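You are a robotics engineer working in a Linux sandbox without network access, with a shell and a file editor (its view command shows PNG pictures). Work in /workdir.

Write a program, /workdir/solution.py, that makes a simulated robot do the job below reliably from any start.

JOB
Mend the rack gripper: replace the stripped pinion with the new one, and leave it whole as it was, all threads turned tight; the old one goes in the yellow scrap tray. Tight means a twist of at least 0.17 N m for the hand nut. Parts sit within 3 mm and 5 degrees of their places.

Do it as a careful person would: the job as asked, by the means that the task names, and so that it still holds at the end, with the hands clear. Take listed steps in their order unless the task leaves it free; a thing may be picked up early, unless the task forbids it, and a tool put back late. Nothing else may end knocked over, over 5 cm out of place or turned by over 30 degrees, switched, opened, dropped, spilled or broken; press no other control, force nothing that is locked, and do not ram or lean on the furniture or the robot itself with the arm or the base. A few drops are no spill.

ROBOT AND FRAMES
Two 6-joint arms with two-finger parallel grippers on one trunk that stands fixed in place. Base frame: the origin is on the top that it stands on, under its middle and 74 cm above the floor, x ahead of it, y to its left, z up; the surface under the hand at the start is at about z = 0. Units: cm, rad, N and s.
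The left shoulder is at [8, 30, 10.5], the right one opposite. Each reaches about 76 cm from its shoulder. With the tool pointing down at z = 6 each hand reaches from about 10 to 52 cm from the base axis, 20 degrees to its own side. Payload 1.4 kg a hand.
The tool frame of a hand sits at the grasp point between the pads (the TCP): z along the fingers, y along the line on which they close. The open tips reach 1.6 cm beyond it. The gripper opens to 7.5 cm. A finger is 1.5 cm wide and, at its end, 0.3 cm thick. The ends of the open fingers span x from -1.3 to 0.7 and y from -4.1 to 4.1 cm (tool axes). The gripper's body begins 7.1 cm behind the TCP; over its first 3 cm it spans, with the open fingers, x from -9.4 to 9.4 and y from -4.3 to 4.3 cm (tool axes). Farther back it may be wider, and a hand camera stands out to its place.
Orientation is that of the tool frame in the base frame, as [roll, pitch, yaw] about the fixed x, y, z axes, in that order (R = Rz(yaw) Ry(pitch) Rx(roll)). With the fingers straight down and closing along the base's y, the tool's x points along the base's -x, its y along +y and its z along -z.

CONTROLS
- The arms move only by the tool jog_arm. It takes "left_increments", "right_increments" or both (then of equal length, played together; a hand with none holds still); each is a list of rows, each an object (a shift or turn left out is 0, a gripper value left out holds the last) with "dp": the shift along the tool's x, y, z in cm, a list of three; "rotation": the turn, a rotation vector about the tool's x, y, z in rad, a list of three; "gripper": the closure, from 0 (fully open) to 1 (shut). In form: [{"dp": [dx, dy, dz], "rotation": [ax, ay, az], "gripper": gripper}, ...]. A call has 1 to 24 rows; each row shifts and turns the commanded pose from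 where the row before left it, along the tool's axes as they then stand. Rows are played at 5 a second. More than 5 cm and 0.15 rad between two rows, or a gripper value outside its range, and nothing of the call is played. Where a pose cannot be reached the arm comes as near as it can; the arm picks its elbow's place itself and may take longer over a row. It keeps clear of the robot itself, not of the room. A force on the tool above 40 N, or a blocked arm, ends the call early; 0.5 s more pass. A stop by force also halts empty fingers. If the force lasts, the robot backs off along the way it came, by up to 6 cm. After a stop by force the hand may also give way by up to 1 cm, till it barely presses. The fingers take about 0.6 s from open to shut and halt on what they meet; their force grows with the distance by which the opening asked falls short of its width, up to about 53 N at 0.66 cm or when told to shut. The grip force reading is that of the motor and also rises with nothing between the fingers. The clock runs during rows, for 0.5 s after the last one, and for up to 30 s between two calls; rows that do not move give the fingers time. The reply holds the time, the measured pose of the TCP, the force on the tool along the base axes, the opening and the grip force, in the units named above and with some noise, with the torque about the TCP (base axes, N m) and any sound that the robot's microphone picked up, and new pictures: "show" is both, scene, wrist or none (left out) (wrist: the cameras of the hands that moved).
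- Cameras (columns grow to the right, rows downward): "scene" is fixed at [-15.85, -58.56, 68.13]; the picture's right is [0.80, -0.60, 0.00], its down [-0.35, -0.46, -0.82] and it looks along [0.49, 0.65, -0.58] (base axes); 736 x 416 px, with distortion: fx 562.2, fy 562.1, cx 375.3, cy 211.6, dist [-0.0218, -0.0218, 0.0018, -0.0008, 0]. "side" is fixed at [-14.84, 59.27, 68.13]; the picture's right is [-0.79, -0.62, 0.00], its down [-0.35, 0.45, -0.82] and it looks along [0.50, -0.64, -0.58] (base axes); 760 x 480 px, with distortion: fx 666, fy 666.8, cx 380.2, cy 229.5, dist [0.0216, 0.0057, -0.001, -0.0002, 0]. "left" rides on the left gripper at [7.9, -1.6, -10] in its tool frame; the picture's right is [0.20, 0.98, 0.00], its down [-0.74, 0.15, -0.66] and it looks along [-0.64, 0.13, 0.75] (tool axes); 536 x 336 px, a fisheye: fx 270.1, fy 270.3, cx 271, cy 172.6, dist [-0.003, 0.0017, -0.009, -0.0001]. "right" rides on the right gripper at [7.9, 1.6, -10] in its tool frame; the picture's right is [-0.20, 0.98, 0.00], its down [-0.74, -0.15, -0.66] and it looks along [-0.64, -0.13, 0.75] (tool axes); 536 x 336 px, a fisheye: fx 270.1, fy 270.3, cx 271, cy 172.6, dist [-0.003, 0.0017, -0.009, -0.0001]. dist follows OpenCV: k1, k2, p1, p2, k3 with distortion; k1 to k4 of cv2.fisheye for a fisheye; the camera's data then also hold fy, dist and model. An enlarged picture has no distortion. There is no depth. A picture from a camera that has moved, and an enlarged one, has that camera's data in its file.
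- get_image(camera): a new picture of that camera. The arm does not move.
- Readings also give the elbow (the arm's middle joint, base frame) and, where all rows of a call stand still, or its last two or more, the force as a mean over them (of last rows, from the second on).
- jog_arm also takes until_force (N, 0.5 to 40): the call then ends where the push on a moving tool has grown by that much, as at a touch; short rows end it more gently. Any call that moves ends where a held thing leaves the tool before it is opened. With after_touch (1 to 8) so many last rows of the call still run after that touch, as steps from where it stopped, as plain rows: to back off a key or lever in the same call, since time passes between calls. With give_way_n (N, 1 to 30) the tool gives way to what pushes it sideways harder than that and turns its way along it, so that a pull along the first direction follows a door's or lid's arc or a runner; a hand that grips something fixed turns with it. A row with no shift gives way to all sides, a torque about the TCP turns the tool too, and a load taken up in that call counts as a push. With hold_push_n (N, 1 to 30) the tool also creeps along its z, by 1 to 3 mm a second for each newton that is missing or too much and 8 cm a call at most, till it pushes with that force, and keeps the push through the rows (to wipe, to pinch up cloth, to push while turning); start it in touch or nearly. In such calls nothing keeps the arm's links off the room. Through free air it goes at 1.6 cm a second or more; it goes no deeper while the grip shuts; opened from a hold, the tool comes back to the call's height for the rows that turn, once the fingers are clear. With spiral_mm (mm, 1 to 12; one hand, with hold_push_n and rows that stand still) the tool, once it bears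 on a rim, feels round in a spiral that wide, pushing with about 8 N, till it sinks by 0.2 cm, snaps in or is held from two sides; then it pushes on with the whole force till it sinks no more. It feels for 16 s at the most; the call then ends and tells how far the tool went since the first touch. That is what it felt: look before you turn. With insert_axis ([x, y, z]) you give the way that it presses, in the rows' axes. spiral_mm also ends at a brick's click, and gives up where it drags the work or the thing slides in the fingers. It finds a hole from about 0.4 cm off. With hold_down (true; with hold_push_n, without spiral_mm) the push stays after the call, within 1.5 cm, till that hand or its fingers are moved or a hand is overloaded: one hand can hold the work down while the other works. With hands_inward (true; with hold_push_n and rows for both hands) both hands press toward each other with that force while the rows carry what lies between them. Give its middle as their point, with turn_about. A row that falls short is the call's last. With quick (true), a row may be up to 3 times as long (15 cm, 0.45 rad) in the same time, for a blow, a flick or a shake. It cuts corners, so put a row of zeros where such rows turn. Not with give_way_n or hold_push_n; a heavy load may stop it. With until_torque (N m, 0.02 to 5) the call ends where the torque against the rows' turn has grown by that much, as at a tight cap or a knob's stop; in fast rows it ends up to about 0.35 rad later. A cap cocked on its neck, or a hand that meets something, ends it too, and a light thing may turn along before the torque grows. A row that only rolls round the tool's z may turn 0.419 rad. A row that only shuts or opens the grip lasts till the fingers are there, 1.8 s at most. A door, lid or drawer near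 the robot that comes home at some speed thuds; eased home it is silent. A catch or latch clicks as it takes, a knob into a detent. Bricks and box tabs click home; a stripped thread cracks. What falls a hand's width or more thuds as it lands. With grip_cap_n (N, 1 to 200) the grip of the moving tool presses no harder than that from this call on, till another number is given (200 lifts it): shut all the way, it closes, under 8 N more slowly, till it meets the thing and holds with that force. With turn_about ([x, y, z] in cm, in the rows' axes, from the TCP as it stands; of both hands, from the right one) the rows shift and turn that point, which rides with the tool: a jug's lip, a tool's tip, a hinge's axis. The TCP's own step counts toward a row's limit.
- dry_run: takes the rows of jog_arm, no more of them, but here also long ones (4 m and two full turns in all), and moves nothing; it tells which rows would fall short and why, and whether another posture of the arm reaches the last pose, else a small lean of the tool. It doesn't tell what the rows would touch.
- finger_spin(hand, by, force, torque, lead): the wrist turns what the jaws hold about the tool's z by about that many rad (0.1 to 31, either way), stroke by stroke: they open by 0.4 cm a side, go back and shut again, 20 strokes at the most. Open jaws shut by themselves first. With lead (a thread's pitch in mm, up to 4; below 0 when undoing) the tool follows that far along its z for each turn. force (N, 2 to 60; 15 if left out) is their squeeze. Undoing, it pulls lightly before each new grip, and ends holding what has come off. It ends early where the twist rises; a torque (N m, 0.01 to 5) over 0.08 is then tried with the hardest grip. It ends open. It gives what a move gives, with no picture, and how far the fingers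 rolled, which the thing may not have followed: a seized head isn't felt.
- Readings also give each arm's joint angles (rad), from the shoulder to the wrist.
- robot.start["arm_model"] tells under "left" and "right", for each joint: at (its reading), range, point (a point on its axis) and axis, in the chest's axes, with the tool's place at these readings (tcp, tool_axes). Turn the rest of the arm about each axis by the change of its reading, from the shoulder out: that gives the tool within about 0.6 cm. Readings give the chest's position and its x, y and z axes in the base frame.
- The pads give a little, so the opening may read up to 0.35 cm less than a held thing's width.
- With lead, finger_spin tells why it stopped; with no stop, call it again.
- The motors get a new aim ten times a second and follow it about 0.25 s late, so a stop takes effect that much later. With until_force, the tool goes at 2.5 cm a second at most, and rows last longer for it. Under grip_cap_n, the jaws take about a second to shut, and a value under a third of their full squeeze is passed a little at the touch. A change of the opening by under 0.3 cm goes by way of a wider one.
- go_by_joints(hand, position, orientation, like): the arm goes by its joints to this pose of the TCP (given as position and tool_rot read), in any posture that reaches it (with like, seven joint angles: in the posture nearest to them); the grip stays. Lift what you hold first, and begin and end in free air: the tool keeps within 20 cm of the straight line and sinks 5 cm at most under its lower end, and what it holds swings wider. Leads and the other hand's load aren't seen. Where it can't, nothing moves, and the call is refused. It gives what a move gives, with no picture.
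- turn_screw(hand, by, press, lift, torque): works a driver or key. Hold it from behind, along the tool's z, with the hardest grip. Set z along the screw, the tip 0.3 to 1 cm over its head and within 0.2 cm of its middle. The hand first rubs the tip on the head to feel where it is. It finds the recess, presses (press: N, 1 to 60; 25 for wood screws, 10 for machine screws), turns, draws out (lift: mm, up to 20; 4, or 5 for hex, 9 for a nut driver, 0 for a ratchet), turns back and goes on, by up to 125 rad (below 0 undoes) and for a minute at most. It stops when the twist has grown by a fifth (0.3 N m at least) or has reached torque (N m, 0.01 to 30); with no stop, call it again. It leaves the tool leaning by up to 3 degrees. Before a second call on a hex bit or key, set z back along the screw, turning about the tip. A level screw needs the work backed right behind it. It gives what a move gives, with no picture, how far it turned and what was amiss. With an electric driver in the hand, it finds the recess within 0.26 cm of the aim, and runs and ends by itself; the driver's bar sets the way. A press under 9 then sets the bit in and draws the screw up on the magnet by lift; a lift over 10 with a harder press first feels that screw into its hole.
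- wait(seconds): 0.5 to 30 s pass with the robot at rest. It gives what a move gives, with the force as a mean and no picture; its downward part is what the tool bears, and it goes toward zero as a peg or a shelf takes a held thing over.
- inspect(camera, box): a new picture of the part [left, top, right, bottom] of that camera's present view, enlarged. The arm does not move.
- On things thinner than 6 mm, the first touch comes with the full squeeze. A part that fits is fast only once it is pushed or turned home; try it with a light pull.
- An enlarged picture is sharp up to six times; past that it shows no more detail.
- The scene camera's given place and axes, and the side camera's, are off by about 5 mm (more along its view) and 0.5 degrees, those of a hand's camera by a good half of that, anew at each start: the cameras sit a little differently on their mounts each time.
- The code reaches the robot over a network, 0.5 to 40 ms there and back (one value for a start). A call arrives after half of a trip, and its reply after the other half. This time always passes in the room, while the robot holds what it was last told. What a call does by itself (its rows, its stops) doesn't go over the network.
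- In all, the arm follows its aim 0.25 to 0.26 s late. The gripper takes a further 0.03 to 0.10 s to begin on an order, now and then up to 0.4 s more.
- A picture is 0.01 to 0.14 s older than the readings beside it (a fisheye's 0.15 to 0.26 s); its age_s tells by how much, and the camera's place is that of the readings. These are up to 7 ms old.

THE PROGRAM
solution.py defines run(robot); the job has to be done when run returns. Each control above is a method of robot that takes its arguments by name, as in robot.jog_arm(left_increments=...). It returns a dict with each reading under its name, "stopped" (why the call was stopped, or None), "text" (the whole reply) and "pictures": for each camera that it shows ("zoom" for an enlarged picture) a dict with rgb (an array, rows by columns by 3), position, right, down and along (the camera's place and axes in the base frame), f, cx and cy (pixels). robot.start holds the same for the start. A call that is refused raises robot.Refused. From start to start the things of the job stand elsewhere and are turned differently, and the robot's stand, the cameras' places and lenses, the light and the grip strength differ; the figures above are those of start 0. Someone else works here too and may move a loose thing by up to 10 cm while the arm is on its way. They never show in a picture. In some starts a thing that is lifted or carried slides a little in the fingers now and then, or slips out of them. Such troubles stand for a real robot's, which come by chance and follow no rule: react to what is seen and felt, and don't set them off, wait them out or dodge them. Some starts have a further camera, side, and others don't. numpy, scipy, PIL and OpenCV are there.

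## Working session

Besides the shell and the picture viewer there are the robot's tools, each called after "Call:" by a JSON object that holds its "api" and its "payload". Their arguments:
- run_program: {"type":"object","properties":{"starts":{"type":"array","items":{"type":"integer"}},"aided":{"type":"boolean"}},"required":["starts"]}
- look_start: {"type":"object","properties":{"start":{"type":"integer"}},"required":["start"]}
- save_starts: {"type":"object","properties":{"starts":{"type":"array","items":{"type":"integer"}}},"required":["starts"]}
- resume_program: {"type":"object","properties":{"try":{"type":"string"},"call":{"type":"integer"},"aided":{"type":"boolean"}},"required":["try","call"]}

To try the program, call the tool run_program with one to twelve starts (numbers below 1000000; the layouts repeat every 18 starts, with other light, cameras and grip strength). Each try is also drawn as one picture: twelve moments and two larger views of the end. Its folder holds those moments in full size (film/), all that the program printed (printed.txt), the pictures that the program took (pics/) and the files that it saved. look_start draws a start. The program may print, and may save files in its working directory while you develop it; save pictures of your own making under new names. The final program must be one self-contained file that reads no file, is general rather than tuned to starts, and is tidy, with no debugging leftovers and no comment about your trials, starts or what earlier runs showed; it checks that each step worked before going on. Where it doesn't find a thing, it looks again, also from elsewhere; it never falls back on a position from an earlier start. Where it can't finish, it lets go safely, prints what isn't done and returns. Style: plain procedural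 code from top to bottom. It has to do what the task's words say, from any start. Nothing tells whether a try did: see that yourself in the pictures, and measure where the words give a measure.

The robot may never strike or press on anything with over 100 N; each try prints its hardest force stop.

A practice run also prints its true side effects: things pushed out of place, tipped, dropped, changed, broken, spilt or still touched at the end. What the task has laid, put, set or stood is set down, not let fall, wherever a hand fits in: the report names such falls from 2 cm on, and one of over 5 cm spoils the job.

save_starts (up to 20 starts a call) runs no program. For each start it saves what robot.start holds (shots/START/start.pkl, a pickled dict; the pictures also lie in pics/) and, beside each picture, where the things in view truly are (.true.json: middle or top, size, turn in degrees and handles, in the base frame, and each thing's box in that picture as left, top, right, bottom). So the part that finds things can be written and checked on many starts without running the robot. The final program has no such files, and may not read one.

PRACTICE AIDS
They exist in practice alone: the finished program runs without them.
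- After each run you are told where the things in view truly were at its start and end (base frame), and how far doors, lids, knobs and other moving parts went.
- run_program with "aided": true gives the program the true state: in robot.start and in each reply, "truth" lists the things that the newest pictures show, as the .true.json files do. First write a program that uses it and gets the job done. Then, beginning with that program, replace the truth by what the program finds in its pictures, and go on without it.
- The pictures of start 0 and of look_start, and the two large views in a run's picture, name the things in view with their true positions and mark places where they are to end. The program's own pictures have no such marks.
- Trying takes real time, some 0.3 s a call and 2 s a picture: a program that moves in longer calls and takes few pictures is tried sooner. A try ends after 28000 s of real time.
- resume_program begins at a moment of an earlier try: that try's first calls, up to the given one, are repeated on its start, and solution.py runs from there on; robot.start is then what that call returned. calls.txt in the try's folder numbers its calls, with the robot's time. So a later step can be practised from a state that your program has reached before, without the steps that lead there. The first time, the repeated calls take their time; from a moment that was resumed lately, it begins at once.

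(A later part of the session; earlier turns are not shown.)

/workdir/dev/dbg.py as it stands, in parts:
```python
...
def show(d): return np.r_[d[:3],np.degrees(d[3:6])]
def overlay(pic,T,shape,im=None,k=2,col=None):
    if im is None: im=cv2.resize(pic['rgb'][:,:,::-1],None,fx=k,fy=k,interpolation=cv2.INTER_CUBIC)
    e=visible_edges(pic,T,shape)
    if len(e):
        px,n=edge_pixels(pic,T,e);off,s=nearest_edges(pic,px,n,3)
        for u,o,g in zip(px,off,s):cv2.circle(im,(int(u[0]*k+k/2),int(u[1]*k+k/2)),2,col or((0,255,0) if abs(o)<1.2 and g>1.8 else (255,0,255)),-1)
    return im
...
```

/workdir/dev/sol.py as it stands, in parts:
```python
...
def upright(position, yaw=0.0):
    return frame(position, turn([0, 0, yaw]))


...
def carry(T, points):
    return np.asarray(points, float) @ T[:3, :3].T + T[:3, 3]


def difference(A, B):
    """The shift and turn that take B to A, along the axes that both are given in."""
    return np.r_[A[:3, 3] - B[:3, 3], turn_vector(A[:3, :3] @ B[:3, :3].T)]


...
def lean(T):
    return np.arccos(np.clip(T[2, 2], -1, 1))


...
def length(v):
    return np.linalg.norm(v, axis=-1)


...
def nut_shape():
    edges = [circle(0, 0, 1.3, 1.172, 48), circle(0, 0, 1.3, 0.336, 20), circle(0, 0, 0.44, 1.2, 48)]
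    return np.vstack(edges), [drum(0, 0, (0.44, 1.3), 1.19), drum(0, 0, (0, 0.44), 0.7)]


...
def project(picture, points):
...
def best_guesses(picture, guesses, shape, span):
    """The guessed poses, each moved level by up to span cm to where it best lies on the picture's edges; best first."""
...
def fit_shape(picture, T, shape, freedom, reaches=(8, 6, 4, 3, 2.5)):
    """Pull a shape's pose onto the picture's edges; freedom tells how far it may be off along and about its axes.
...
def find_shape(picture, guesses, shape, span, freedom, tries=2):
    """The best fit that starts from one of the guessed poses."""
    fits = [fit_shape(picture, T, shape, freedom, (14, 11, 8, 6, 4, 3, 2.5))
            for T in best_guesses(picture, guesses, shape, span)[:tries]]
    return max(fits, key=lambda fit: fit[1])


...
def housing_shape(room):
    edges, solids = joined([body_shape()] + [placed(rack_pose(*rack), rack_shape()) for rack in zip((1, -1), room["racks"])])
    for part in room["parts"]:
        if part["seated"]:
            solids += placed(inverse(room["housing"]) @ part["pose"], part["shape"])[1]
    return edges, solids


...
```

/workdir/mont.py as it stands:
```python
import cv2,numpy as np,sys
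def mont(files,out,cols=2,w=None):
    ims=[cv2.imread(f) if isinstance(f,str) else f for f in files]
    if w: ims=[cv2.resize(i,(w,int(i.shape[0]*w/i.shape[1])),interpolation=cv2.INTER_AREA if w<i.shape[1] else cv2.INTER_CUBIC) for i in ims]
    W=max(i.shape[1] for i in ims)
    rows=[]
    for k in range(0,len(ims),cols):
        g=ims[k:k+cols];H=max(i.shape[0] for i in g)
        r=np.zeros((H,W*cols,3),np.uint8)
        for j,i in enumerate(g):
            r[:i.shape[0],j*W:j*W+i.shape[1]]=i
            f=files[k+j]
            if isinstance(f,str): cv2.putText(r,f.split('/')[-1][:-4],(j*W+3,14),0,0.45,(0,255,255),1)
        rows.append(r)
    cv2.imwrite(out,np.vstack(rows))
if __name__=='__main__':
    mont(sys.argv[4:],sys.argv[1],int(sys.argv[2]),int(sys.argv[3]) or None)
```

View /workdir/start0/pics/000_scene.png

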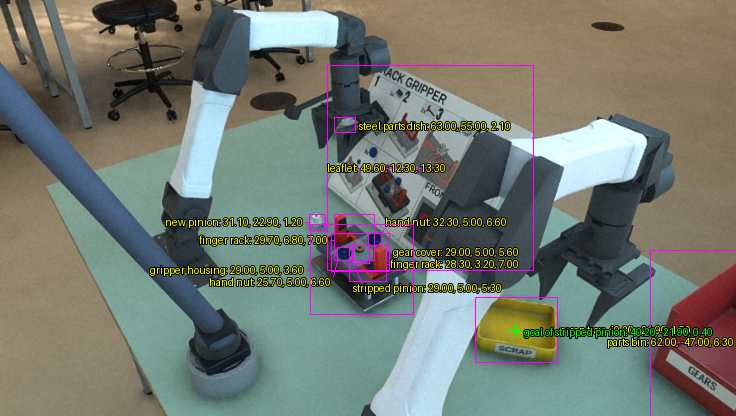

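```bash
cd /workdir; ls runs | tail -20; grep -n '!!!!!\|=====' runs/018_start5/log.txt | cut -c1-260; grep -n 'sight' runs/018_start5/log.txt | cut -c1-220 | tail -30; python3 mont.py v/a.png 3 500 runs/018_start5/f235.jpg runs/018_start5/f242.jpg runs/018_start5/f250.jpg; cat dev/dbg.py
```

```text
013_start13
014_start13
015_start13
016_start13
017_start0
017_start1
017_start3
017_start4
018_start0
018_start10
018_start11
018_start12
018_start14
018_start15
018_start2
018_start5
018_start6
018_start7
018_start8
018_start9
31: 36    46 ===== survey new pinion real 123
73: 78   144 ===== take_off near nut real 332
111:116   238 ===== take_off far nut real 513
124:131   261 ===== take_off cover real 551
140:150   291 ===== scrap stripped pinion real 598
184:207   392 ===== fit_pinion new pinion real 732
208:232   427 ===== fit_cover cover real 783
249:323   584 !!!!! Trouble('the far nut cannot be picked up') | nuts [14.3, -5.2, 0.7] y105 t0; [14.4, 1.3, 0.7] y135 t0 | cover [24.1, -5.0, 5.6] y-90 t0 | old [22.3, -36.2, 1.6] y-91 t0 | new [24.1, -5.0, 5.3] y40 t0 | tray [23.6, -35.0, 1.5] y-120 t0 | H [
250:323   584 ===== trouble real 971
296:427   748 !!!!! Trouble('the far nut cannot be picked up') | nuts [14.3, -5.2, 0.7] y105 t0; [14.4, 1.3, 0.7] y135 t0 | cover [24.1, -5.0, 5.6] y-90 t0 | old [22.3, -36.2, 1.6] y-91 t0 | new [24.1, -5.0, 5.3] y40 t0 | tray [23.6, -35.0, 1.5] y-120 t0 | H [
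297:427   748 ===== trouble real 1169
343:521   913 !!!!! Trouble('the far nut cannot be picked up') | nuts [14.3, -5.2, 0.7] y105 t0; [14.4, 1.3, 0.7] y135 t0 | cover [24.1, -5.0, 5.6] y-90 t0 | old [22.3, -36.2, 1.6] y-91 t0 | new [24.1, -5.0, 5.3] y40 t0 | tray [23.6, -35.0, 1.5] y-120 t0 | H [
344:521   913 ===== trouble real 1365
386:615  1075 !!!!! Trouble('the far nut cannot be picked up') | nuts [14.3, -5.2, 0.7] y105 t0; [14.4, 1.3, 0.7] y135 t0 | cover [24.1, -5.0, 5.6] y-90 t0 | old [22.3, -36.2, 1.6] y-91 t0 | new [24.1, -5.0, 5.3] y40 t0 | tray [23.6, -35.0, 1.5] y-120 t0 | H [
387:615  1075 ===== trouble real 1549
431:709  1238 !!!!! Trouble('the far nut cannot be picked up') | nuts [14.3, -5.2, 0.7] y105 t0; [14.4, 1.3, 0.7] y135 t0 | cover [24.1, -5.0, 5.6] y-90 t0 | old [22.3, -36.2, 1.6] y-91 t0 | new [24.1, -5.0, 5.3] y40 t0 | tray [23.6, -35.0, 1.5] y-120 t0 | H [
432:709  1238 ===== trouble real 1730
474:801  1398 !!!!! Trouble('the far nut cannot be picked up') | nuts [14.3, -5.2, 0.7] y105 t0; [14.4, 1.3, 0.7] y135 t0 | cover [24.1, -5.0, 5.6] y-90 t0 | old [22.3, -36.2, 1.6] y-91 t0 | new [24.1, -5.0, 5.3] y40 t0 | tray [23.6, -35.0, 1.5] y-120 t0 | H [
475:801  1398 ===== trouble real 1888
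476:801  1398 ===== fit_nut far nut real 1888
404:652  1131   sight scene far nut True q0.90 [13.81  0.9   0.37] y1.3 t0.0 true [14.3, -5.2, 0.7] y105 t0; [14.4, 1.3, 0.7] y135 t0
407:658  1147   sight right far nut False q0.47 [13.81  0.9   0.  ] y1.3 t0.0 true [14.3, -5.2, 0.7] y105 t0; [14.4, 1.3, 0.7] y135 t0
410:665  1160   sight left far nut False q0.26 [14.4  0.4  0. ] y-0.0 t0.0 true [14.3, -5.2, 0.7] y105 t0; [14.4, 1.3, 0.7] y135 t0
411:668  1160   sight scene far nut True q0.87 [13.94  0.67  0.04] y0.4 t0.0 true [14.3, -5.2, 0.7] y105 t0; [14.4, 1.3, 0.7] y135 t0
414:673  1176   sight right far nut False q0.23 [13.94  0.67  0.  ] y0.4 t0.0 true [14.3, -5.2, 0.7] y105 t0; [14.4, 1.3, 0.7] y135 t0
417:681  1190   sight left far nut False q0.31 [14.4  0.4  0. ] y-0.0 t0.0 true [14.3, -5.2, 0.7] y105 t0; [14.4, 1.3, 0.7] y135 t0
418:684  1190   sight scene far nut True q0.88 [13.97  0.61 -0.03] y-0.1 t0.0 true [14.3, -5.2, 0.7] y105 t0; [14.4, 1.3, 0.7] y135 t0
421:690  1206   sight right far nut False q0.24 [13.97  0.61  0.  ] y-0.1 t0.0 true [14.3, -5.2, 0.7] y105 t0; [14.4, 1.3, 0.7] y135 t0
424:698  1220   sight left far nut False q0.28 [14.8  0.4  0. ] y-0.0 t0.0 true [14.3, -5.2, 0.7] y105 t0; [14.4, 1.3, 0.7] y135 t0
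425:701  1220   sight scene far nut True q0.73 [13.91  0.73  0.13] y-2.4 t0.0 true [14.3, -5.2, 0.7] y105 t0; [14.4, 1.3, 0.7] y135 t0
428:707  1236   sight right far nut True q0.88 [14.87  1.35  0.19] y1.8 t0.0 true [14.3, -5.2, 0.7] y105 t0; [14.4, 1.3, 0.7] y135 t0
430:709  1238   sight right far nut False q0.29 [14.87  1.35  0.19] y1.8 t0.0 true [14.3, -5.2, 0.7] y105 t0; [14.4, 1.3, 0.7] y135 t0
434:715  1244   sight scene far nut True q0.88 [13.95  0.64  0.01] y0.5 t0.0 true [14.3, -5.2, 0.7] y105 t0; [14.4, 1.3, 0.7] y135 t0
436:718  1248   sight right far nut True q0.75 [14.88  1.36  0.18] y-0.1 t0.0 true [14.3, -5.2, 0.7] y105 t0; [14.4, 1.3, 0.7] y135 t0
438:720  1250   sight right far nut False q0.32 [14.88  1.36  0.18] y-0.1 t0.0 true [14.3, -5.2, 0.7] y105 t0; [14.4, 1.3, 0.7] y135 t0
441:727  1264   sight left far nut False q0.28 [14.8  0.4  0. ] y-0.0 t0.0 true [14.3, -5.2, 0.7] y105 t0; [14.4, 1.3, 0.7] y135 t0
442:730  1264   sight scene far nut True q0.85 [13.92  0.7   0.1 ] y4.7 t0.0 true [14.3, -5.2, 0.7] y105 t0; [14.4, 1.3, 0.7] y135 t0
445:735  1279   sight right far nut False q0.26 [13.92  0.7   0.  ] y4.7 t0.0 true [14.3, -5.2, 0.7] y105 t0; [14.4, 1.3, 0.7] y135 t0
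448:743  1293   sight left far nut False q0.39 [14.8  0.4  0. ] y-0.0 t0.0 true [14.3, -5.2, 0.7] y105 t0; [14.4, 1.3, 0.7] y135 t0
449:746  1293   sight scene far nut True q0.83 [14.    0.54 -0.12] y-0.9 t0.0 true [14.3, -5.2, 0.7] y105 t0; [14.4, 1.3, 0.7] y135 t0
452:752  1309   sight right far nut False q0.49 [14.    0.54  0.  ] y-0.9 t0.0 true [14.3, -5.2, 0.7] y105 t0; [14.4, 1.3, 0.7] y135 t0
455:760  1323   sight left far nut False q0.28 [14.4  0.4  0. ] y-0.0 t0.0 true [14.3, -5.2, 0.7] y105 t0; [14.4, 1.3, 0.7] y135 t0
456:763  1323   sight scene far nut True q0.90 [13.95  0.65  0.02] y0.7 t0.0 true [14.3, -5.2, 0.7] y105 t0; [14.4, 1.3, 0.7] y135 t0
459:769  1339   sight right far nut False q0.22 [13.95  0.65  0.  ] y0.7 t0.0 true [14.3, -5.2, 0.7] y105 t0; [14.4, 1.3, 0.7] y135 t0
462:777  1353   sight left far nut False q0.28 [14.8  0.4  0. ] y-0.0 t0.0 true [14.3, -5.2, 0.7] y105 t0; [14.4, 1.3, 0.7] y135 t0
463:780  1353   sight scene far nut True q0.92 [13.82  0.88  0.35] y4.7 t0.0 true [14.3, -5.2, 0.7] y105 t0; [14.4, 1.3, 0.7] y135 t0
466:786  1369   sight right far nut False q0.09 [13.82  0.88  0.  ] y4.7 t0.0 true [14.3, -5.2, 0.7] y105 t0; [14.4, 1.3, 0.7] y135 t0
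469:793  1382   sight left far nut False q0.28 [14.4  0.4  0. ] y-0.0 t0.0 true [14.3, -5.2, 0.7] y105 t0; [14.4, 1.3, 0.7] y135 t0
470:796  1382   sight scene far nut True q0.89 [13.81  0.9   0.37] y1.9 t0.0 true [14.3, -5.2, 0.7] y105 t0; [14.4, 1.3, 0.7] y135 t0
473:801  1398   sight right far nut False q0.51 [13.81  0.9   0.  ] y1.9 t0.0 true [14.3, -5.2, 0.7] y105 t0; [14.4, 1.3, 0.7] y135 t0
import sys,pickle,os; sys.path.insert(0,'/workdir/dev')
import sol
from sol import *
np.set_printoptions(precision=2,suppress=True,linewidth=200)
def show(d): return np.r_[d[:3],np.degrees(d[3:6])]
def overlay(pic,T,shape,im=None,k=2,col=None):
    if im is None: im=cv2.resize(pic['rgb'][:,:,::-1],None,fx=k,fy=k,interpolation=cv2.INTER_CUBIC)
    e=visible_edges(pic,T,shape)
    if len(e):
        px,n=edge_pixels(pic,T,e);off,s=nearest_edges(pic,px,n,3)
        for u,o,g in zip(px,off,s):cv2.circle(im,(int(u[0]*k+k/2),int(u[1]*k+k/2)),2,col or((0,255,0) if abs(o)<1.2 and g>1.8 else (255,0,255)),-1)
    return im
def truth(r,names=('hand nut','gear cover','stripped pinion','new pinion','finger rack')):
    return '; '.join(f"{t['name']} {t['centre']} y{t['yaw']} t{t['tilt']}" for t in r.get('truth',[]) if t['name'] in names)
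```

View /workdir/v/a.png

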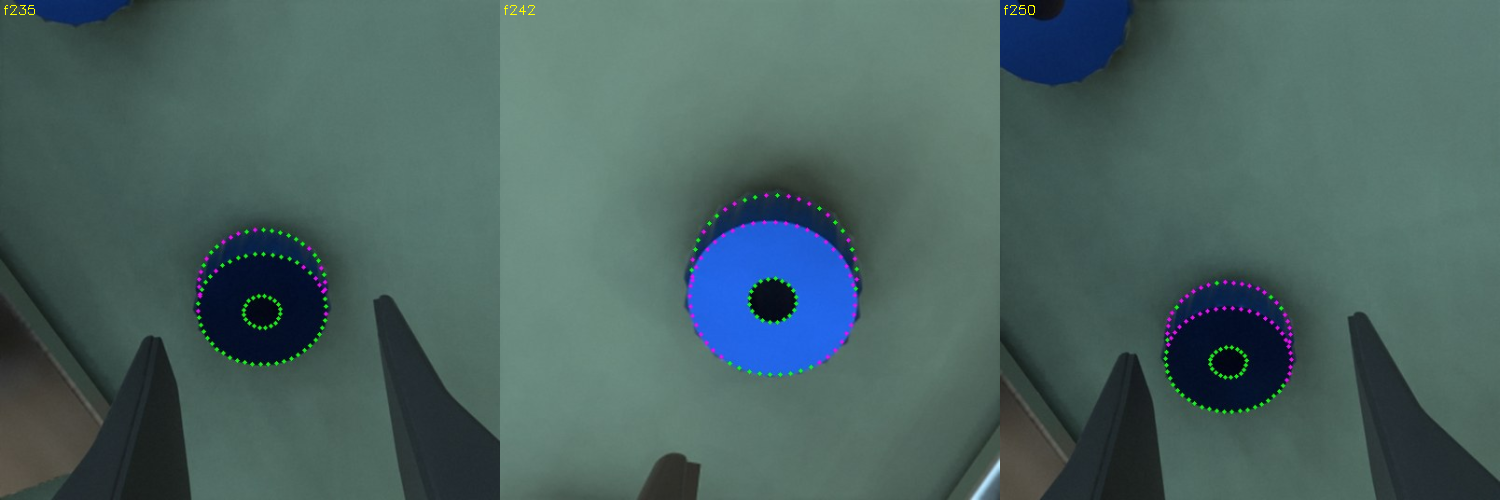

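```bash
cd /workdir; cat > dev/t_nut.py <<'E'
from dbg import *
import glob,re
def load(f):
    p,g,r=pickle.load(open(f,'rb'));p['tones']=255*np.sqrt(p['rgb'].astype(np.float32)/255);return p,g,r
for n in (235,242,250,407,414,421,428,430,436,438,466):
    p,g,r=load(f'/workdir/runs/018_start5/f{n}.pkl')
    out=[]
    for fr in ([1,1,.4,.012,.012,.2],[1,1,.6,.03,.03,.2],[1,1,1,.06,.06,.2]):
        T,q=find_shape(p,g,nut_shape(),2,fr)
        out.append('q%.2f %s tilt%.1f'%(q,T[:3,3],np.degrees(lean(T))))
    print(n,'scale %.0f'%(p['f']/length(p['pose'][:3,3]-T[:3,3])),' | '.join(out))
E
cd dev; python3 t_nut.py
```

```text
235 scale 54 q0.28 [14.88  1.44  0.03] tilt0.9 | q0.24 [14.9   1.47 -0.02] tilt0.9 | q0.90 [14.86  1.4   0.12] tilt1.5
242 scale 72 q0.32 [14.71  0.28 -0.06] tilt2.0 | q0.39 [14.69  0.35  0.06] tilt1.8 | q0.88 [14.6   0.53  0.43] tilt1.3
250 scale 53 q0.45 [14.94  1.48  0.01] tilt0.5 | q0.21 [14.93  1.47  0.01] tilt0.6 | q0.27 [14.92  1.45  0.05] tilt0.9Traceback (most recent call last):
  File "/workdir/dev/t_nut.py", line 6, in <module>
    p,g,r=load(f'/workdir/runs/018_start5/f{n}.pkl')
          ~~~~^^^^^^^^^^^^^^^^^^^^^^^^^^^^^^^^^^^^^^
  File "/workdir/dev/t_nut.py", line 4, in load
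    p,g,r=pickle.load(open(f,'rb'));p['tones']=255*np.sqrt(p['rgb'].astype(np.float32)/255);return p,g,r
                      ~~~~^^^^^^^^
FileNotFoundError: [Errno 2] No such file or directory: '/workdir/runs/018_start5/f407.pkl'
```

```bash
cd /workdir; cat > dev/t_nut.py <<'E'
from dbg import *
import glob,re
def load(f):
    p,g,r=pickle.load(open(f,'rb'));p['tones']=255*np.sqrt(p['rgb'].astype(np.float32)/255);return p,g,r
ims=[]
for n in (235,242,250):
    p,g,r=load(f'/workdir/runs/018_start5/f{n}.pkl')
    c=project(p,carry(r[0],[[0,0,.8]]))[0].astype(int)
    p2=dict(p,rgb=p['tones'].astype(np.uint8))
    im=cv2.resize(p2['rgb'][:,:,::-1],None,fx=3,fy=3,interpolation=cv2.INTER_CUBIC)
    o=overlay(p,r[0],nut_shape(),im.copy(),k=3)
    s=np.s_[max(0,3*c[1]-330):3*c[1]+330,max(0,3*c[0]-330):3*c[0]+330]
    ims.append(np.vstack([cv2.resize(im[s],(600,600)),cv2.resize(o[s],(600,600))]))
cv2.imwrite('/workdir/v/a.png',np.hstack(ims))
E
cd dev; python3 t_nut.py
```

```text
(no output)
```

View /workdir/v/a.png

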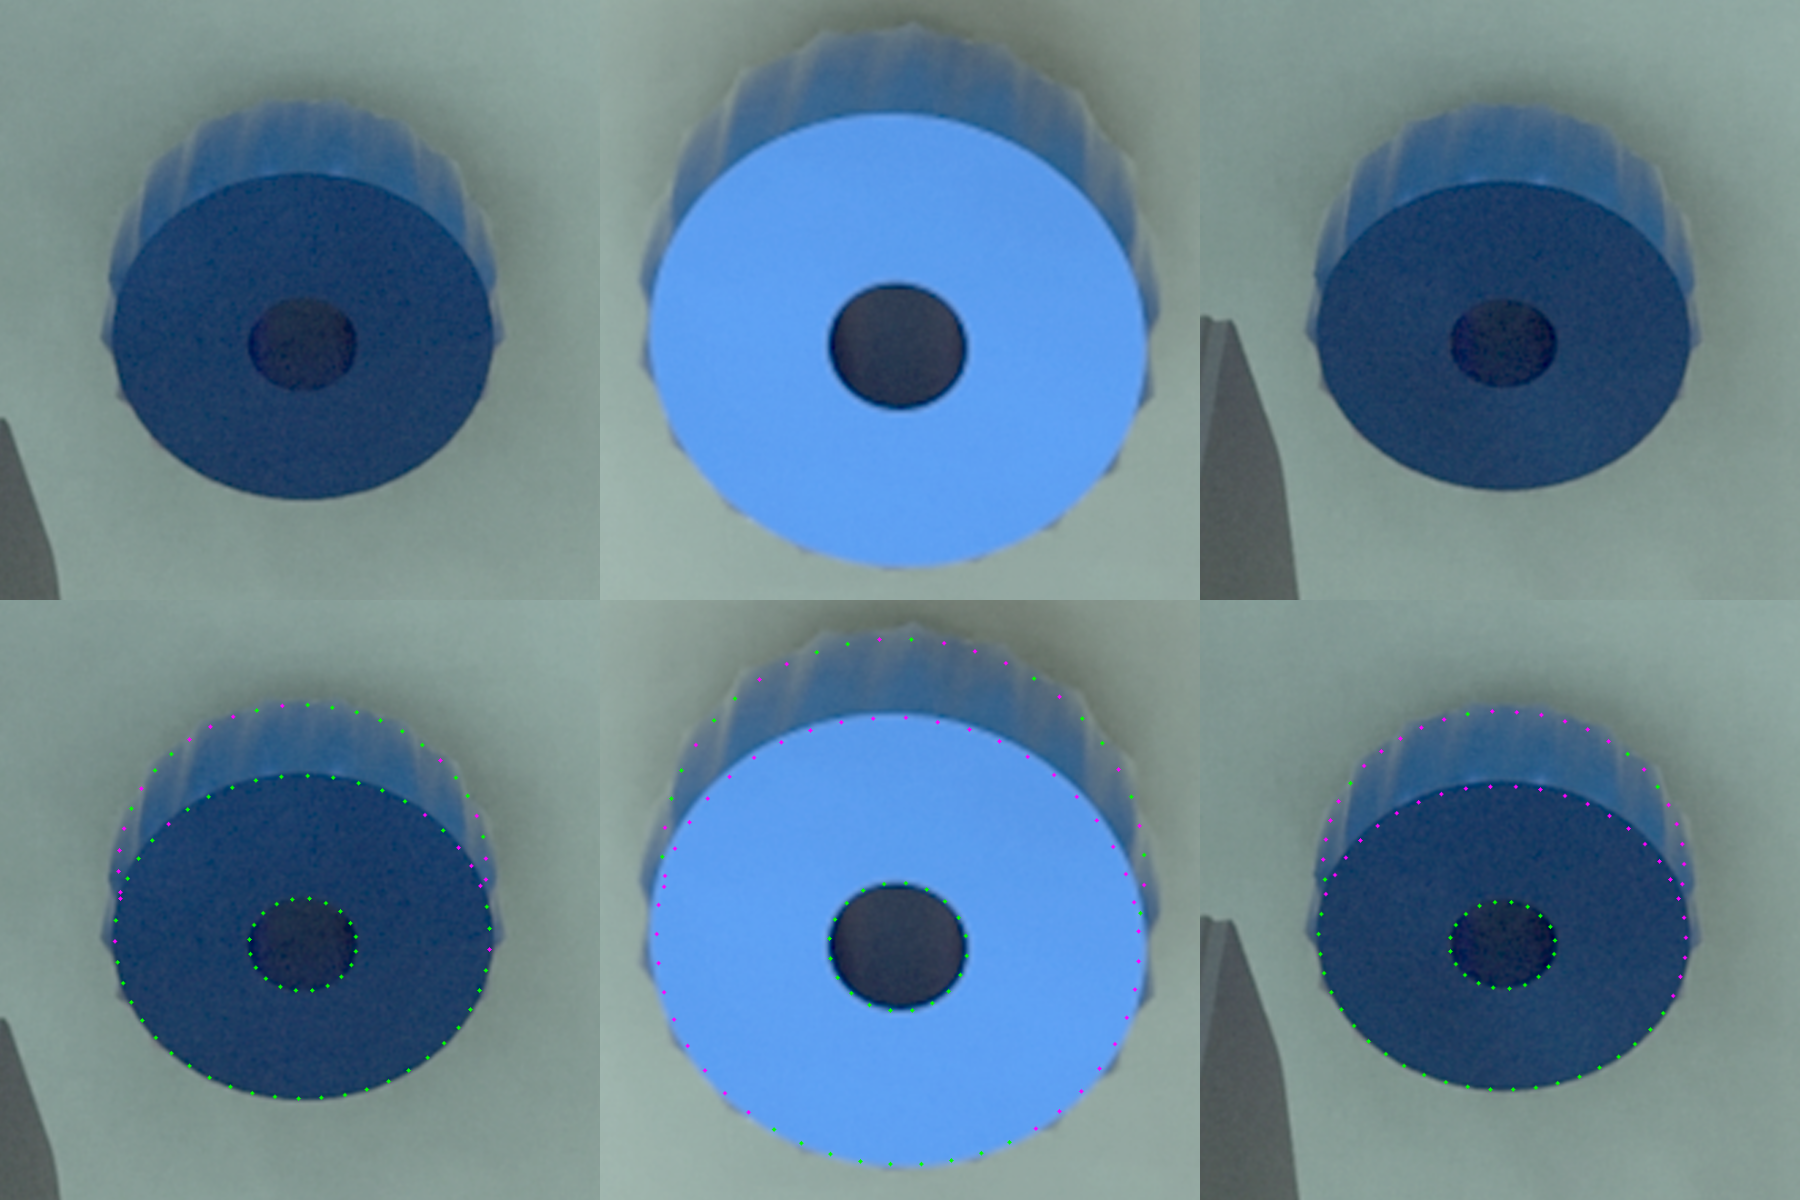

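```bash
cd /workdir; cat > dev/t_nut.py <<'E'
from dbg import *
def load(f):
    p,g,r=pickle.load(open(f,'rb'));p['tones']=255*np.sqrt(p['rgb'].astype(np.float32)/255);return p,g,r
for n in (242,250):
    p,g,r=load(f'/workdir/runs/018_start5/f{n}.pkl')
    T=best_guesses(p,g,nut_shape(),2)[0]
    print(n,show(difference(T,np.eye(4))))
    rs=(14,11,8,6,4,3,2.5,2.5,2.5,2.5)
    for k in range(1,len(rs)+1):
        T2,q=fit_shape(p,T,nut_shape(),[1,1,.4,.012,.012,.2],rs[:k])
        print(rs[k-1],q,show(difference(T2,np.eye(4))))
E
cd dev; python3 t_nut.py
```

```text
242 [14.69  0.36  0.    0.    0.    0.  ]
14 0.968421052631579 [14.6   0.53  0.42 -1.37 -0.24 -0.85]
11 0.9789473684210527 [14.62  0.5   0.35 -1.03 -0.46  4.65]
8 0.9578947368421052 [14.67  0.38  0.12 -1.27 -0.42  0.15]
6 0.9368421052631579 [14.6   0.54  0.44 -1.2  -0.45 -2.8 ]
4 0.7263157894736842 [14.66  0.4   0.15 -1.02 -0.58 -3.99]
3 0.30526315789473685 [14.73  0.26 -0.13 -1.44 -0.83 -2.59]
2.5 0.3157894736842105 [14.71  0.28 -0.06 -1.93 -0.59  3.07]
2.5 0.29473684210526313 [14.75  0.19 -0.25 -1.75 -0.74 -1.1 ]
2.5 0.4842105263157895 [14.68  0.34  0.07 -2.22 -0.46  0.66]
2.5 0.2631578947368421 [ 14.7    0.29  -0.06  -1.41  -0.58 -13.14]
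250 [14.91  1.45  0.    0.    0.    1.32]
14 0.9893617021276596 [14.91  1.45  0.06  0.72 -0.09 14.83]
11 0.9574468085106383 [14.9   1.4   0.15  1.02 -0.53 -0.17]
8 0.7578947368421053 [14.99  1.59 -0.17  0.4  -0.34  9.49]
6 0.26595744680851063 [15.01  1.62 -0.21  0.76 -0.76 -5.77]
4 0.39361702127659576 [14.92  1.46  0.04  0.85 -0.39  5.73]
3 0.23157894736842105 [15.    1.62 -0.23  0.43 -0.35 -3.77]
2.5 0.45263157894736844 [14.94  1.48  0.01  0.45 -0.18  1.85]
2.5 0.7446808510638298 [14.89  1.38  0.15  0.15 -0.17 -4.14]
2.5 0.3263157894736842 [14.9   1.41  0.11  0.5   0.04  4.01]
2.5 0.5425531914893617 [14.89  1.4   0.12  0.47  0.01 -3.  ]
```

```bash
cd /workdir; grep -n '!!!!!\|=====\|calibrated\|housing q' runs/018_start11/log.txt | cut -c1-200 | head -30; ls runs/018_start11 | grep '^f1[12]'; python3 mont.py v/a.png 2 800 runs/018_start11/f121.jpg $(ls runs/018_start11/pics/* | grep -v json | tail -1)
```

```text
2:  3     0 housing q0.71 [27.2 10.   0. ] y0.2 t0.0
15: 20    25 calibrated left q0.87 [29.57  8.99  0.  ] y-1.8 t0.0 [29.0, 10.0, 3.6] y-90 t0 [ 21.73  -4.31  -1.19 -41.17 -42.16  27.81]
19: 23    27 ===== survey new pinion real 92
56: 60   120 ===== take_off near nut real 302
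96:100   217 ===== take_off far nut real 497
109:114   238 ===== take_off cover real 533
114:121   253 !!!!! Trouble("the right hand's camera does not make out the housing") | nuts [19.2, 6.8, 0.7] y-32 t0; [17.2, 13.1, 0.7] y101 t0 | cover [14.7, -1.2, 0.4] y-141 t0 | old [29.0, 10.0, 5.
115:121   253 ===== trouble real 554
186:337   621 ===== scrap stripped pinion real 1183
f114.jpg
f114.pkl
f121.jpg
f121.pkl
```

View /workdir/v/a.png

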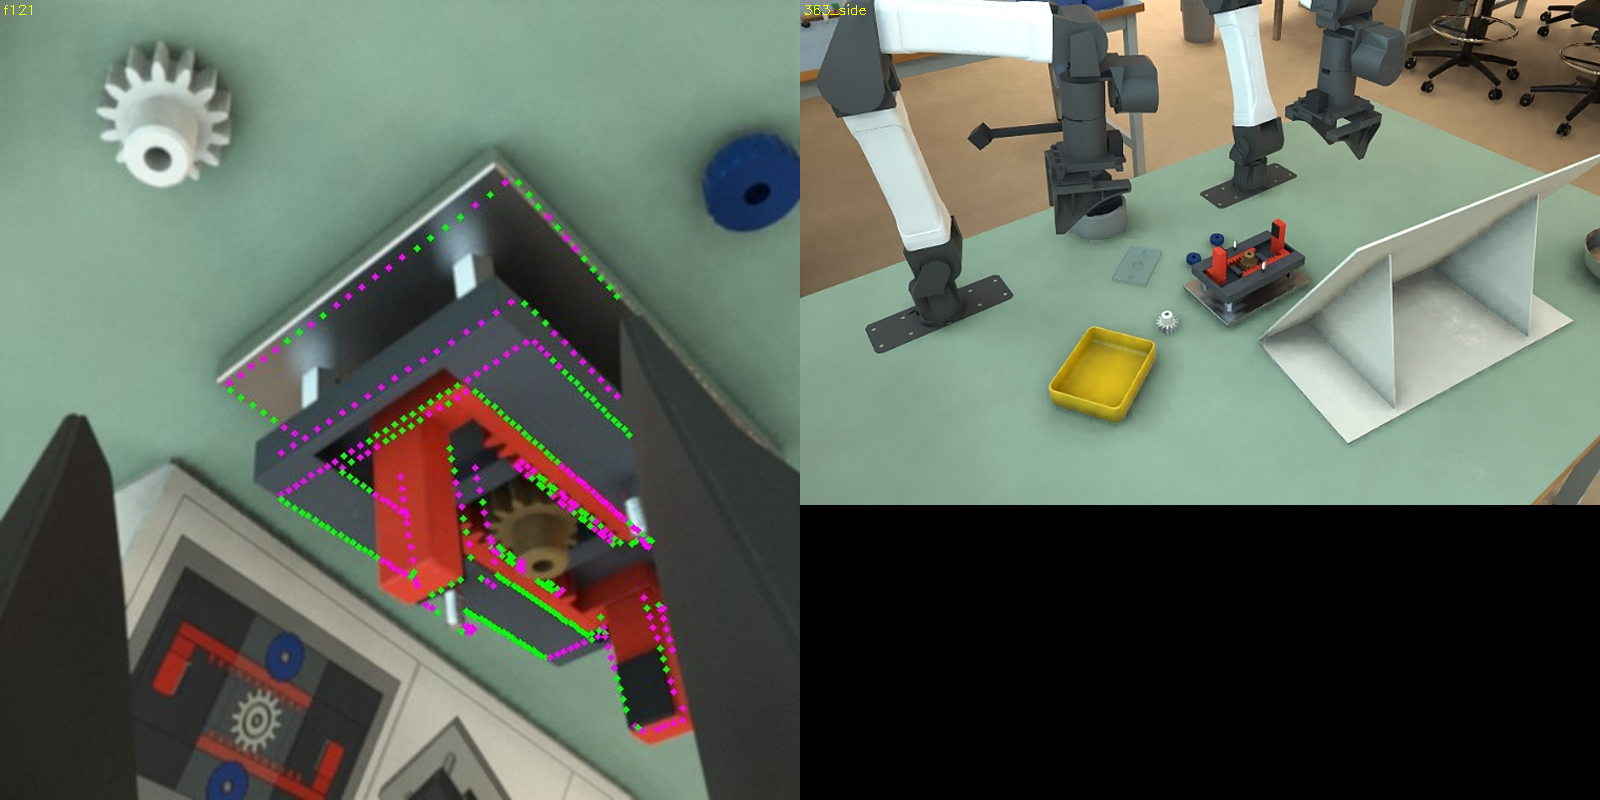

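```bash
cd /workdir; sed -n 105,118p runs/018_start11/log.txt | cut -c1-200; cat > dev/t_h.py <<'E'
from dbg import *
import time
def load(f):
    p,g,r=pickle.load(open(f,'rb'));p['tones']=255*np.sqrt(p['rgb'].astype(np.float32)/255);return p,g,r
room=pickle.load(open('/workdir/runs/018_start11/room121.pkl','rb'))
p,g,r=load('/workdir/runs/018_start11/f121.pkl')
H=room['housing'];sh=housing_shape(room)
print(show(difference(g[0],H)),r[1],p['rgb'].shape,p['f'])
for G in best_guesses(p,[H@upright([0,0,z],y) for y in (-.1,0,.1) for z in (-1,0,1,2)],sh,4):
    t=time.time();T,q=fit_shape(p,G,sh,[1.5,1.5,1.5,.06,.06,.1],(14,11,8,6,4,3,2.5))
    print(show(difference(G,H)),'->',show(difference(T,H)),'%.2f'%q,'%.2fs'%(time.time()-t))
E
cd dev; python3 t_h.py
```

```text
110   235     glide left [14.84 -2.05  1.52] y-53.5 t0.2 err [-0.   -0.09  0.32 -0.14 -0.15  0.02] F[1.0, -0.9, 3.1] Mz0.04 o5.47 g52.4
111   236     glide left [14.84 -2.05  1.79] y-53.5 t0.2 err [-0.05  0.04  0.09  0.09  0.   -0.1 ] F[0.0, 0.4, -0.4] Mz0.0 o5.47 g52.2
113   238     glide left [14.84 -2.05  3.32] y-53.5 t0.2 err [-0.12  0.19 -0.15  0.49  0.14 -0.11] F[-0.4, 0.0, 0.0] Mz-0.01 o6.3 g0.1
114   238   sight left cover True q0.75 [14.71 -1.86  0.16] y-53.5 t0.0 true [14.7, -1.2, 0.4] y-141 t0
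114   238 ===== take_off cover real 533
116   238   tray spot 2.8 [ 31.26 -18.58   0.4 ] y-0.0 t0.0
116   238   tray spot 5.5 [ 31.02 -16.62   0.4 ] y-0.0 t0.0
118   246     travel left [25.   31.49 15.  ] y-0.0 t0.0 err [-0.3  -0.07 -0.1   0.04  0.27 -0.28]
120   253     travel right [22.55 -2.62 15.5 ] y58.9 t15.0 err [-0.07 -0.08 -0.24 -0.38  0.34 -0.24]
121   253 !!!!! Trouble("the right hand's camera does not make out the housing") | nuts [19.2, 6.8, 0.7] y-32 t0; [17.2, 13.1, 0.7] y101 t0 | cover [14.7, -1.2, 0.4] y-141 t0 | old [29.0, 10.0, 5.3] y
121   253 ===== trouble real 554
125   261     travel right [ 25.   -31.51  15.  ] y-0.0 t0.0 err [ 0.13  0.09  0.25  0.21 -0.4   0.89]
126   265     travel left [26.58 11.65 15.5 ] y-41.7 t0.0 err [ 0.15 -0.01 -0.01  0.17  0.09  0.23]
130   270     travel left [25.73 24.13 15.5 ] y-16.6 t0.0 err [ 0.15 -0.14  0.21 -0.11 -0.59  0.74]
[-0.56  5.27  0.53  0.82 -3.39  0.23] 0.45073891625615764 (536, 536, 3) 665.3
[ 0.25  7.42 -1.    0.    0.    0.  ] -> [-0.2   5.66  0.19 -1.6  -4.48 -1.84] 0.41 0.05s
[-0.56  6.14  0.    0.    0.    0.  ] -> [-0.24  5.62  0.23 -1.6  -4.29 -1.78] 0.40 0.05s
[-1.28  4.88  1.    0.    0.    0.  ] -> [-0.78  5.23  0.75  1.75 -2.66  1.1 ] 0.49 0.05s
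[-2.09  3.47  2.    0.    0.    0.  ] -> [-1.52  4.29  1.4   1.12  0.79  0.49] 0.45 0.05s
[-2.15  3.29  2.    0.    0.   -5.73] -> [-1.97  4.08  1.44  0.77  0.62 -4.14] 0.28 0.05s
[-0.87  5.94  0.    0.    0.   -5.73] -> [-0.43  6.21 -0.19 -0.03 -1.43 -5.79] 0.27 0.05s
[-1.49  4.73  1.    0.    0.   -5.73] -> [-1.41  4.78  1.02  1.53 -0.79 -2.95] 0.31 0.05s
[ 0.02  7.26 -1.    0.    0.   -5.73] -> [ 0.21  6.76 -0.54 -0.72 -4.2  -4.21] 0.26 0.05s
[-0.06  5.06  0.    0.    0.    5.73] -> [-0.12  5.09  0.    1.75 -1.14  2.51] 0.36 0.05s
[ 0.64  6.31 -1.    0.    0.    5.73] -> [ 1.28  7.17 -1.65  0.44 -1.2   2.24] 0.31 0.05s
[-0.88  3.81  1.    0.    0.    5.73] -> [-0.54  4.53  0.61  1.6  -1.97  3.62] 0.30 0.05s
[-1.71  2.44  2.    0.    0.    5.73] -> [-1.49  3.57  1.44  3.06 -0.69  2.75] 0.65 0.05s
```

```bash
cd /workdir; for s in runs/018_* runs/017_*; do echo -n "$s bearings: "; grep -o 'bearings q[0-9.]*' $s/log.txt | cut -c11- | sort | awk '{a[NR]=$1} END{printf "%s %s %s %s  ", a[1],a[2],a[int(NR/2)],a[NR]}'; grep -o 'housing q[0-9.]*\|calibrated [a-z]* q[0-9.]*' $s/log.txt | tr '\n' ' '; echo; done; for k in "far nut\|near nut" cover "stripped" "new pinion"; do echo $k; cat runs/018_*/log.txt runs/017_*/log.txt | grep "sight" | grep "$k" | grep -o 'sight [a-z]* .* \(True\|False\) q[0-9.]*' | awk '{c=($2=="scene"||$2=="side")?"fixed":"hand"; print c, substr($NF,2,3)}' | sort | uniq -c | awk '{printf "%s:%s×%s ",$2,$3,$1}'; echo; done; cat runs/018_*/log.txt | grep -o 'hold [A-Za-z]* q[0-9.]*' | cut -c1-14 | sort | uniq -c
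```

```text
runs/018_start0 bearings: 0.54 0.61 0.82 0.88  housing q0.78 calibrated left q0.84 calibrated right q0.85 
runs/018_start10 bearings: 0.60 0.61 0.63 0.84  housing q0.82 calibrated left q0.78 calibrated right q0.60 
runs/018_start11 bearings: 0.77 0.77 0.81 0.85  housing q0.71 calibrated left q0.87 
runs/018_start12 bearings: 0.60 0.63 0.77 0.92  housing q0.87 calibrated left q0.86 
runs/018_start14 bearings: 0.76 0.85 0.85 0.88  housing q0.83 calibrated left q0.86 calibrated right q0.67 
runs/018_start15 bearings: 0.80 0.82 0.84 0.88  housing q0.68 calibrated left q0.86 
runs/018_start2 bearings: 0.60 0.64 0.77 0.91  housing q0.84 calibrated left q0.87 calibrated right q0.83 
runs/018_start5 bearings: 0.80 0.83 0.85 0.92  housing q0.79 calibrated right q0.87 calibrated left q0.85 
runs/018_start6 bearings: 0.62 0.65 0.84 0.91  housing q0.78 calibrated left q0.88 
runs/018_start7 bearings: 0.78 0.78 0.80 0.83  housing q0.77 calibrated left q0.81 calibrated right q0.82 
runs/018_start8 bearings: 0.60 0.62 0.83 0.93  housing q0.73 calibrated left q0.87 calibrated right q0.81 
runs/018_start9 bearings: 0.62 0.63 0.82 0.90  housing q0.80 calibrated right q0.88 
runs/017_start0 bearings:      
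runs/017_start1 bearings: 0.70 0.70 0.87 0.92  housing q0.76 calibrated right q0.81 
runs/017_start3 bearings: 0.78 0.79 0.79 0.86  housing q0.56 calibrated right q0.80 
runs/017_start4 bearings: 0.63 0.65 0.81 0.91  housing q0.77 calibrated left q0.88 calibrated right q0.90 
far nut\|near nut
fixed:0.1×1 fixed:0.2×1 fixed:0.3×1 fixed:0.4×1 fixed:0.5×1 fixed:0.7×4 fixed:0.8×28 fixed:0.9×4 hand:0.0×1 hand:0.1×2 hand:0.2×38 hand:0.3×13 hand:0.4×16 hand:0.5×4 hand:0.7×2 hand:0.8×30 hand:0.9×47 
cover
fixed:0.0×12 fixed:0.1×81 fixed:0.2×43 fixed:0.3×21 hand:0.0×1 hand:0.1×2 hand:0.2×3 hand:0.3×4 hand:0.6×4 hand:0.7×10 hand:0.8×16 hand:0.9×2 
stripped
fixed:0.0×33 fixed:0.1×65 fixed:0.2×58 fixed:0.3×8 fixed:0.4×15 fixed:0.5×4 hand:0.0×20 hand:0.1×18 hand:0.2×29 hand:0.3×8 hand:0.7×8 hand:0.8×2 
new pinion
fixed:0.0×1 fixed:0.1×6 fixed:0.2×1 fixed:0.8×2 fixed:0.9×15 hand:0.0×1 hand:0.2×1 hand:0.9×26 
     28 hold True q0.8
     63 hold True q0.9
```

```bash
cd /workdir; cat dev/t_spot.py; cat dev/fake.py; python3 - <<'E'
import json,glob
for s in range(18):
    fs=sorted(glob.glob(f'/workdir/shots/{s}/**/*.true.json',recursive=True))
    seen={}
    for f in fs:
        j=json.load(open(f))
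        for t in (j if isinstance(j,list) else j.get('things',j)):
            seen[t['name']]=t
    print(s,[f.split('_')[-1].split('.')[0] for f in fs],' '.join(f"{k.split()[-1]}{seen[k].get('centre',seen[k].get('top'))[:2]}y{seen[k].get('yaw',0):.0f}" for k in seen if k in('gripper housing','new pinion','yellow scrap tray','scrap tray','leaflet','parts bin','steel parts dish')))
print(seen.keys());print(seen['leaflet'])
E
```

```text
from dbg import *
import json,time
for s in range(18):
    st=pickle.load(open(f'../shots/{s}/start.pkl','rb'));T={}
    for c in st['pictures']:
        for t in json.load(open(f'../shots/{s}/pics/000_{c}.true.json'))['things']:T[t['name']]=t
    out=''
    for c in('scene','side'):
        p=st['pictures'][c];p=dict(p,pose=camera_pose(p),green=table_colour(p));t0=time.time()
        for col,n in(('red','gripper housing'),('yellow','scrap tray'),('white','new pinion')):
            r=spot(p,col);d=[length(q[:2,3]-T[n]['centre'][:2]) for _,q in r]
            good=[(a,e,q) for (a,q),e in zip(r,d) if e<2.5];bad=[a for (a,_),e in zip(r,d) if e>=2.5]
            out+=(f" {good[0][0]:.2f} d{good[0][1]:.1f} y{np.degrees(wrap(heading(good[0][2])-np.radians(T[n]['yaw']+(90 if col=='red' else 0)),np.pi))*(col!='white'):3.0f}" if good else ' ---- ---- ----')+f' ({bad[0]:.2f})'
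        out+=' b%.2f t%.2f br%.2f |'%tuple(spot(p,col)[0][0] for col in('blue','tinted','brown'))
    print('%2d'%s,out)
print(time.time()-t0)
"""A kinematic stand-in for the robot, for trying the planning code without pictures."""
from dbg import *
import json,time
def truth_of(s):
    T={}
    for c in('scene','side','left','right'):
        for t in json.load(open(f'/workdir/shots/{s}/pics/000_{c}.true.json'))['things']:T[t['name']]=t
    return T
def room_of(s):
    st=pickle.load(open(f'/workdir/shots/{s}/start.pkl','rb'));T=truth_of(s);room=new_room(st)
    for c in('scene','side'):room['bare']|=cv2.erode(plan_view(room['cameras'][c],'table',0),np.ones((3,3),np.uint8))>.9
    H=room['housing']=upright(T['gripper housing']['centre'][:2]+[0]);room['tray']=upright(T['scrap tray']['centre'][:2]+[.4])
    room["parts"] = [dict(new_part(name, colour), pose=H @ frame([x, 0, z]), seated=True) for name, colour, x, z in (
        ("near nut", "blue", -STUD_X, DECK + 0.8), ("far nut", "blue", STUD_X, DECK + 0.8),("cover", "tinted", 0, DECK), ("stripped pinion", "brown", 0, FLOOR))]
    room['parts'].append(dict(new_part('new pinion','white'),pose=upright(T['new pinion']['centre'][:2]+[0])))
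    room["worker"] = min(room["arms"].values(), key=lambda arm: polar(arm, H[:3, 3])[0])
    for arm in room['arms'].values():arm['meant']=arm['joints']=leaning_joints(arm,rest_pose(arm));arm['opening']=3.5
    return room
if __name__=='__main__':
  ims=[]
  for s in range(18):
    room=room_of(s);arm=room['worker'];t0=time.time();out=f"{s} {arm['hand']} "
    try:
        for p in room['parts'][:3]:
            if p['colour']=='blue':out+='%.1f '%np.diff(stroke_ends(arm,nut_grasp(p)+[0,0,1.5]))[0]
            else:out+='G%s '%(grasp_for(room,arm,p,p['pose']) is not None)
            p['pose']=free_spot(room,p,[arm]);p['seated']=False;out+=str(p['pose'][:2,3].round())
        old,new=room['parts'][3:]
        for n,p,pose in(('old',old,old['pose']),('tray',old,room['tray']),('new',new,new['pose'])):
            out+=f' {n}:'+''.join(a['hand'][0] for a in room['arms'].values() if grasp_for(room,a,p,pose) is not None)
        g=grasp_for(room,arm,new,new['pose'])
        if g is not None:w=way_to(room,arm,raised(g,2.5));out+=' rows %d top %.1f'%(len(w),max(forward(arm,j)[0][2,3] for j in w))
    except Trouble as e:out+=' '+str(e)
    print(out,'%.1fs'%(time.time()-t0))
    ims.append(cv2.applyColorMap(np.clip(np.sqrt(ground(room))*60,0,255).astype('u1')[::-1,::-1],cv2.COLORMAP_TURBO))
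  cv2.imwrite('../v/a.png',np.vstack([np.hstack(ims[i:i+6]) for i in(0,6,12)]))
0 ['left', 'right', 'scene', 'side'] pinion[31.1, 22.9]y-179 tray[40.2, -21.9]y-51 tray[40.2, -21.9]y-51 leaflet[49.6, 12.3]y-92 housing[29.0, 5.0]y-90 bin[62.0, -47.0]y-94 dish[63.0, 55.0]y-90
1 ['left', 'right', 'scene', 'side'] pinion[35.0, -2.5]y-37 tray[30.2, -26.9]y-94 tray[30.2, -26.9]y-94 dish[58.0, 45.0]y-90 leaflet[53.7, -4.2]y-88 housing[24.0, -5.0]y-90 bin[57.0, -57.0]y-94
2 ['left', 'right', 'scene', 'side'] pinion[18.5, 20.0]y-143 tray[16.7, -17.2]y-67 housing[29.0, 5.0]y-90 tray[16.7, -17.2]y-67 bin[62.0, -47.0]y-94 leaflet[51.1, -1.7]y-93 dish[63.0, 55.0]y-90
3 ['left', 'right', 'scene', 'side'] pinion[0.7, 19.0]y170 tray[18.4, -20.3]y-79 tray[18.4, -20.3]y-79 leaflet[46.1, -11.8]y-90 dish[58.0, 50.0]y-90 housing[24.0, 0.0]y-90 bin[57.0, -52.0]y-94
4 ['left', 'right', 'scene', 'side'] pinion[33.2, 19.6]y-124 tray[21.6, -21.1]y-100 tray[21.6, -21.1]y-100 housing[29.0, 5.0]y-90 bin[62.0, -47.0]y-94 leaflet[55.9, -0.2]y-96 dish[63.0, 55.0]y-90
5 ['left', 'right', 'scene', 'side'] pinion[14.3, 14.0]y67 tray[23.6, -35.0]y-120 tray[23.6, -35.0]y-120 dish[58.0, 45.0]y-90 leaflet[57.2, -5.3]y-92 housing[24.0, -5.0]y-90 bin[57.0, -57.0]y-94
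6 ['left', 'right', 'scene', 'side'] pinion[26.7, 33.3]y23 tray[16.8, -7.8]y-120 housing[29.0, 15.0]y-90 bin[62.0, -37.0]y-94 leaflet[60.2, 6.6]y-87 tray[16.8, -7.8]y-120 dish[63.0, 65.0]y-90
7 ['left', 'right', 'scene', 'side'] pinion[29.7, 20.4]y-108 tray[31.3, -25.7]y-109 leaflet[48.1, 12.3]y-90 tray[31.3, -25.7]y-109 housing[29.0, 5.0]y-90 bin[62.0, -47.0]y-94 dish[63.0, 55.0]y-90
8 ['left', 'right', 'scene', 'side'] pinion[29.6, 24.4]y-21 tray[27.7, -24.8]y-82 tray[27.7, -24.8]y-82 housing[29.0, 5.0]y-90 leaflet[54.1, -3.9]y-85 bin[62.0, -47.0]y-94 dish[63.0, 55.0]y-90
9 ['left', 'right', 'scene', 'side'] pinion[17.3, 0.5]y137 tray[17.5, -39.6]y-103 leaflet[55.5, -16.8]y-84 housing[29.0, -15.0]y-90 dish[63.0, 35.0]y-90 tray[17.5, -39.6]y-103 bin[62.0, -67.0]y-94
10 ['left', 'right', 'scene', 'side'] pinion[30.2, 21.1]y64 tray[21.6, -21.4]y-82 tray[21.6, -21.4]y-82 leaflet[50.8, 6.1]y-97 housing[29.0, 5.0]y-90 bin[62.0, -47.0]y-94 dish[63.0, 55.0]y-90
11 ['left', 'right', 'scene', 'side'] pinion[28.7, -4.9]y-47 tray[32.1, -17.1]y-56 leaflet[51.1, 23.1]y-97 tray[32.1, -17.1]y-56 housing[29.0, 10.0]y-90 bin[62.0, -42.0]y-94 dish[63.0, 60.0]y-90
12 ['left', 'right', 'scene', 'side'] pinion[39.1, 16.2]y125 tray[26.2, -14.4]y-65 tray[26.2, -14.4]y-65 leaflet[57.4, 13.3]y-79 housing[29.0, 5.0]y-90 bin[62.0, -47.0]y-94 dish[63.0, 55.0]y-90
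13 ['left', 'right', 'scene', 'side'] pinion[29.1, 23.7]y-11 tray[18.9, -17.3]y-75 tray[18.9, -17.3]y-75 housing[29.0, 5.0]y-90 bin[62.0, -47.0]y-94 leaflet[62.6, -2.1]y-88 dish[63.0, 55.0]y-90
14 ['left', 'right', 'scene', 'side'] pinion[13.8, 10.0]y110 tray[24.0, -15.8]y-126 leaflet[48.2, 15.8]y-84 housing[29.0, 10.0]y-90 tray[24.0, -15.8]y-126 bin[62.0, -42.0]y-94
15 ['left', 'right', 'scene', 'side'] pinion[10.5, 3.8]y-121 tray[15.7, -12.6]y-64 leaflet[50.2, 14.3]y-99 bin[57.0, -47.0]y-94 housing[24.0, 5.0]y-90 tray[15.7, -12.6]y-64 dish[58.0, 55.0]y-90
16 ['left', 'right', 'scene', 'side'] pinion[36.8, 10.1]y-26 tray[38.4, -30.8]y-77 tray[38.4, -30.8]y-77 housing[29.0, -5.0]y-90 dish[63.0, 45.0]y-90 leaflet[56.7, 1.5]y-74 bin[62.0, -57.0]y-94
17 ['left', 'right', 'scene', 'side'] pinion[8.9, 0.6]y-100 tray[20.9, -12.0]y-125 bin[57.0, -42.0]y-94 housing[24.0, 10.0]y-90 tray[20.9, -12.0]y-125 leaflet[51.2, 1.6]y-75 dish[58.0, 60.0]y-90
dict_keys(['finger rack', 'new pinion', 'gear cover', 'hand nut', 'stripped pinion', 'yellow scrap tray', 'parts bin', 'gripper housing', 'scrap tray', 'leaflet', 'steel parts dish'])
{'name': 'leaflet', 'centre': [51.2, 1.6, 13.3], 'size': [42.0, 19.3, 26.5], 'yaw': -75.0, 'tilt': 0, 'foot_top_z': [0.0, 26.5], 'box': [-6, 22, 289, 347]}
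```

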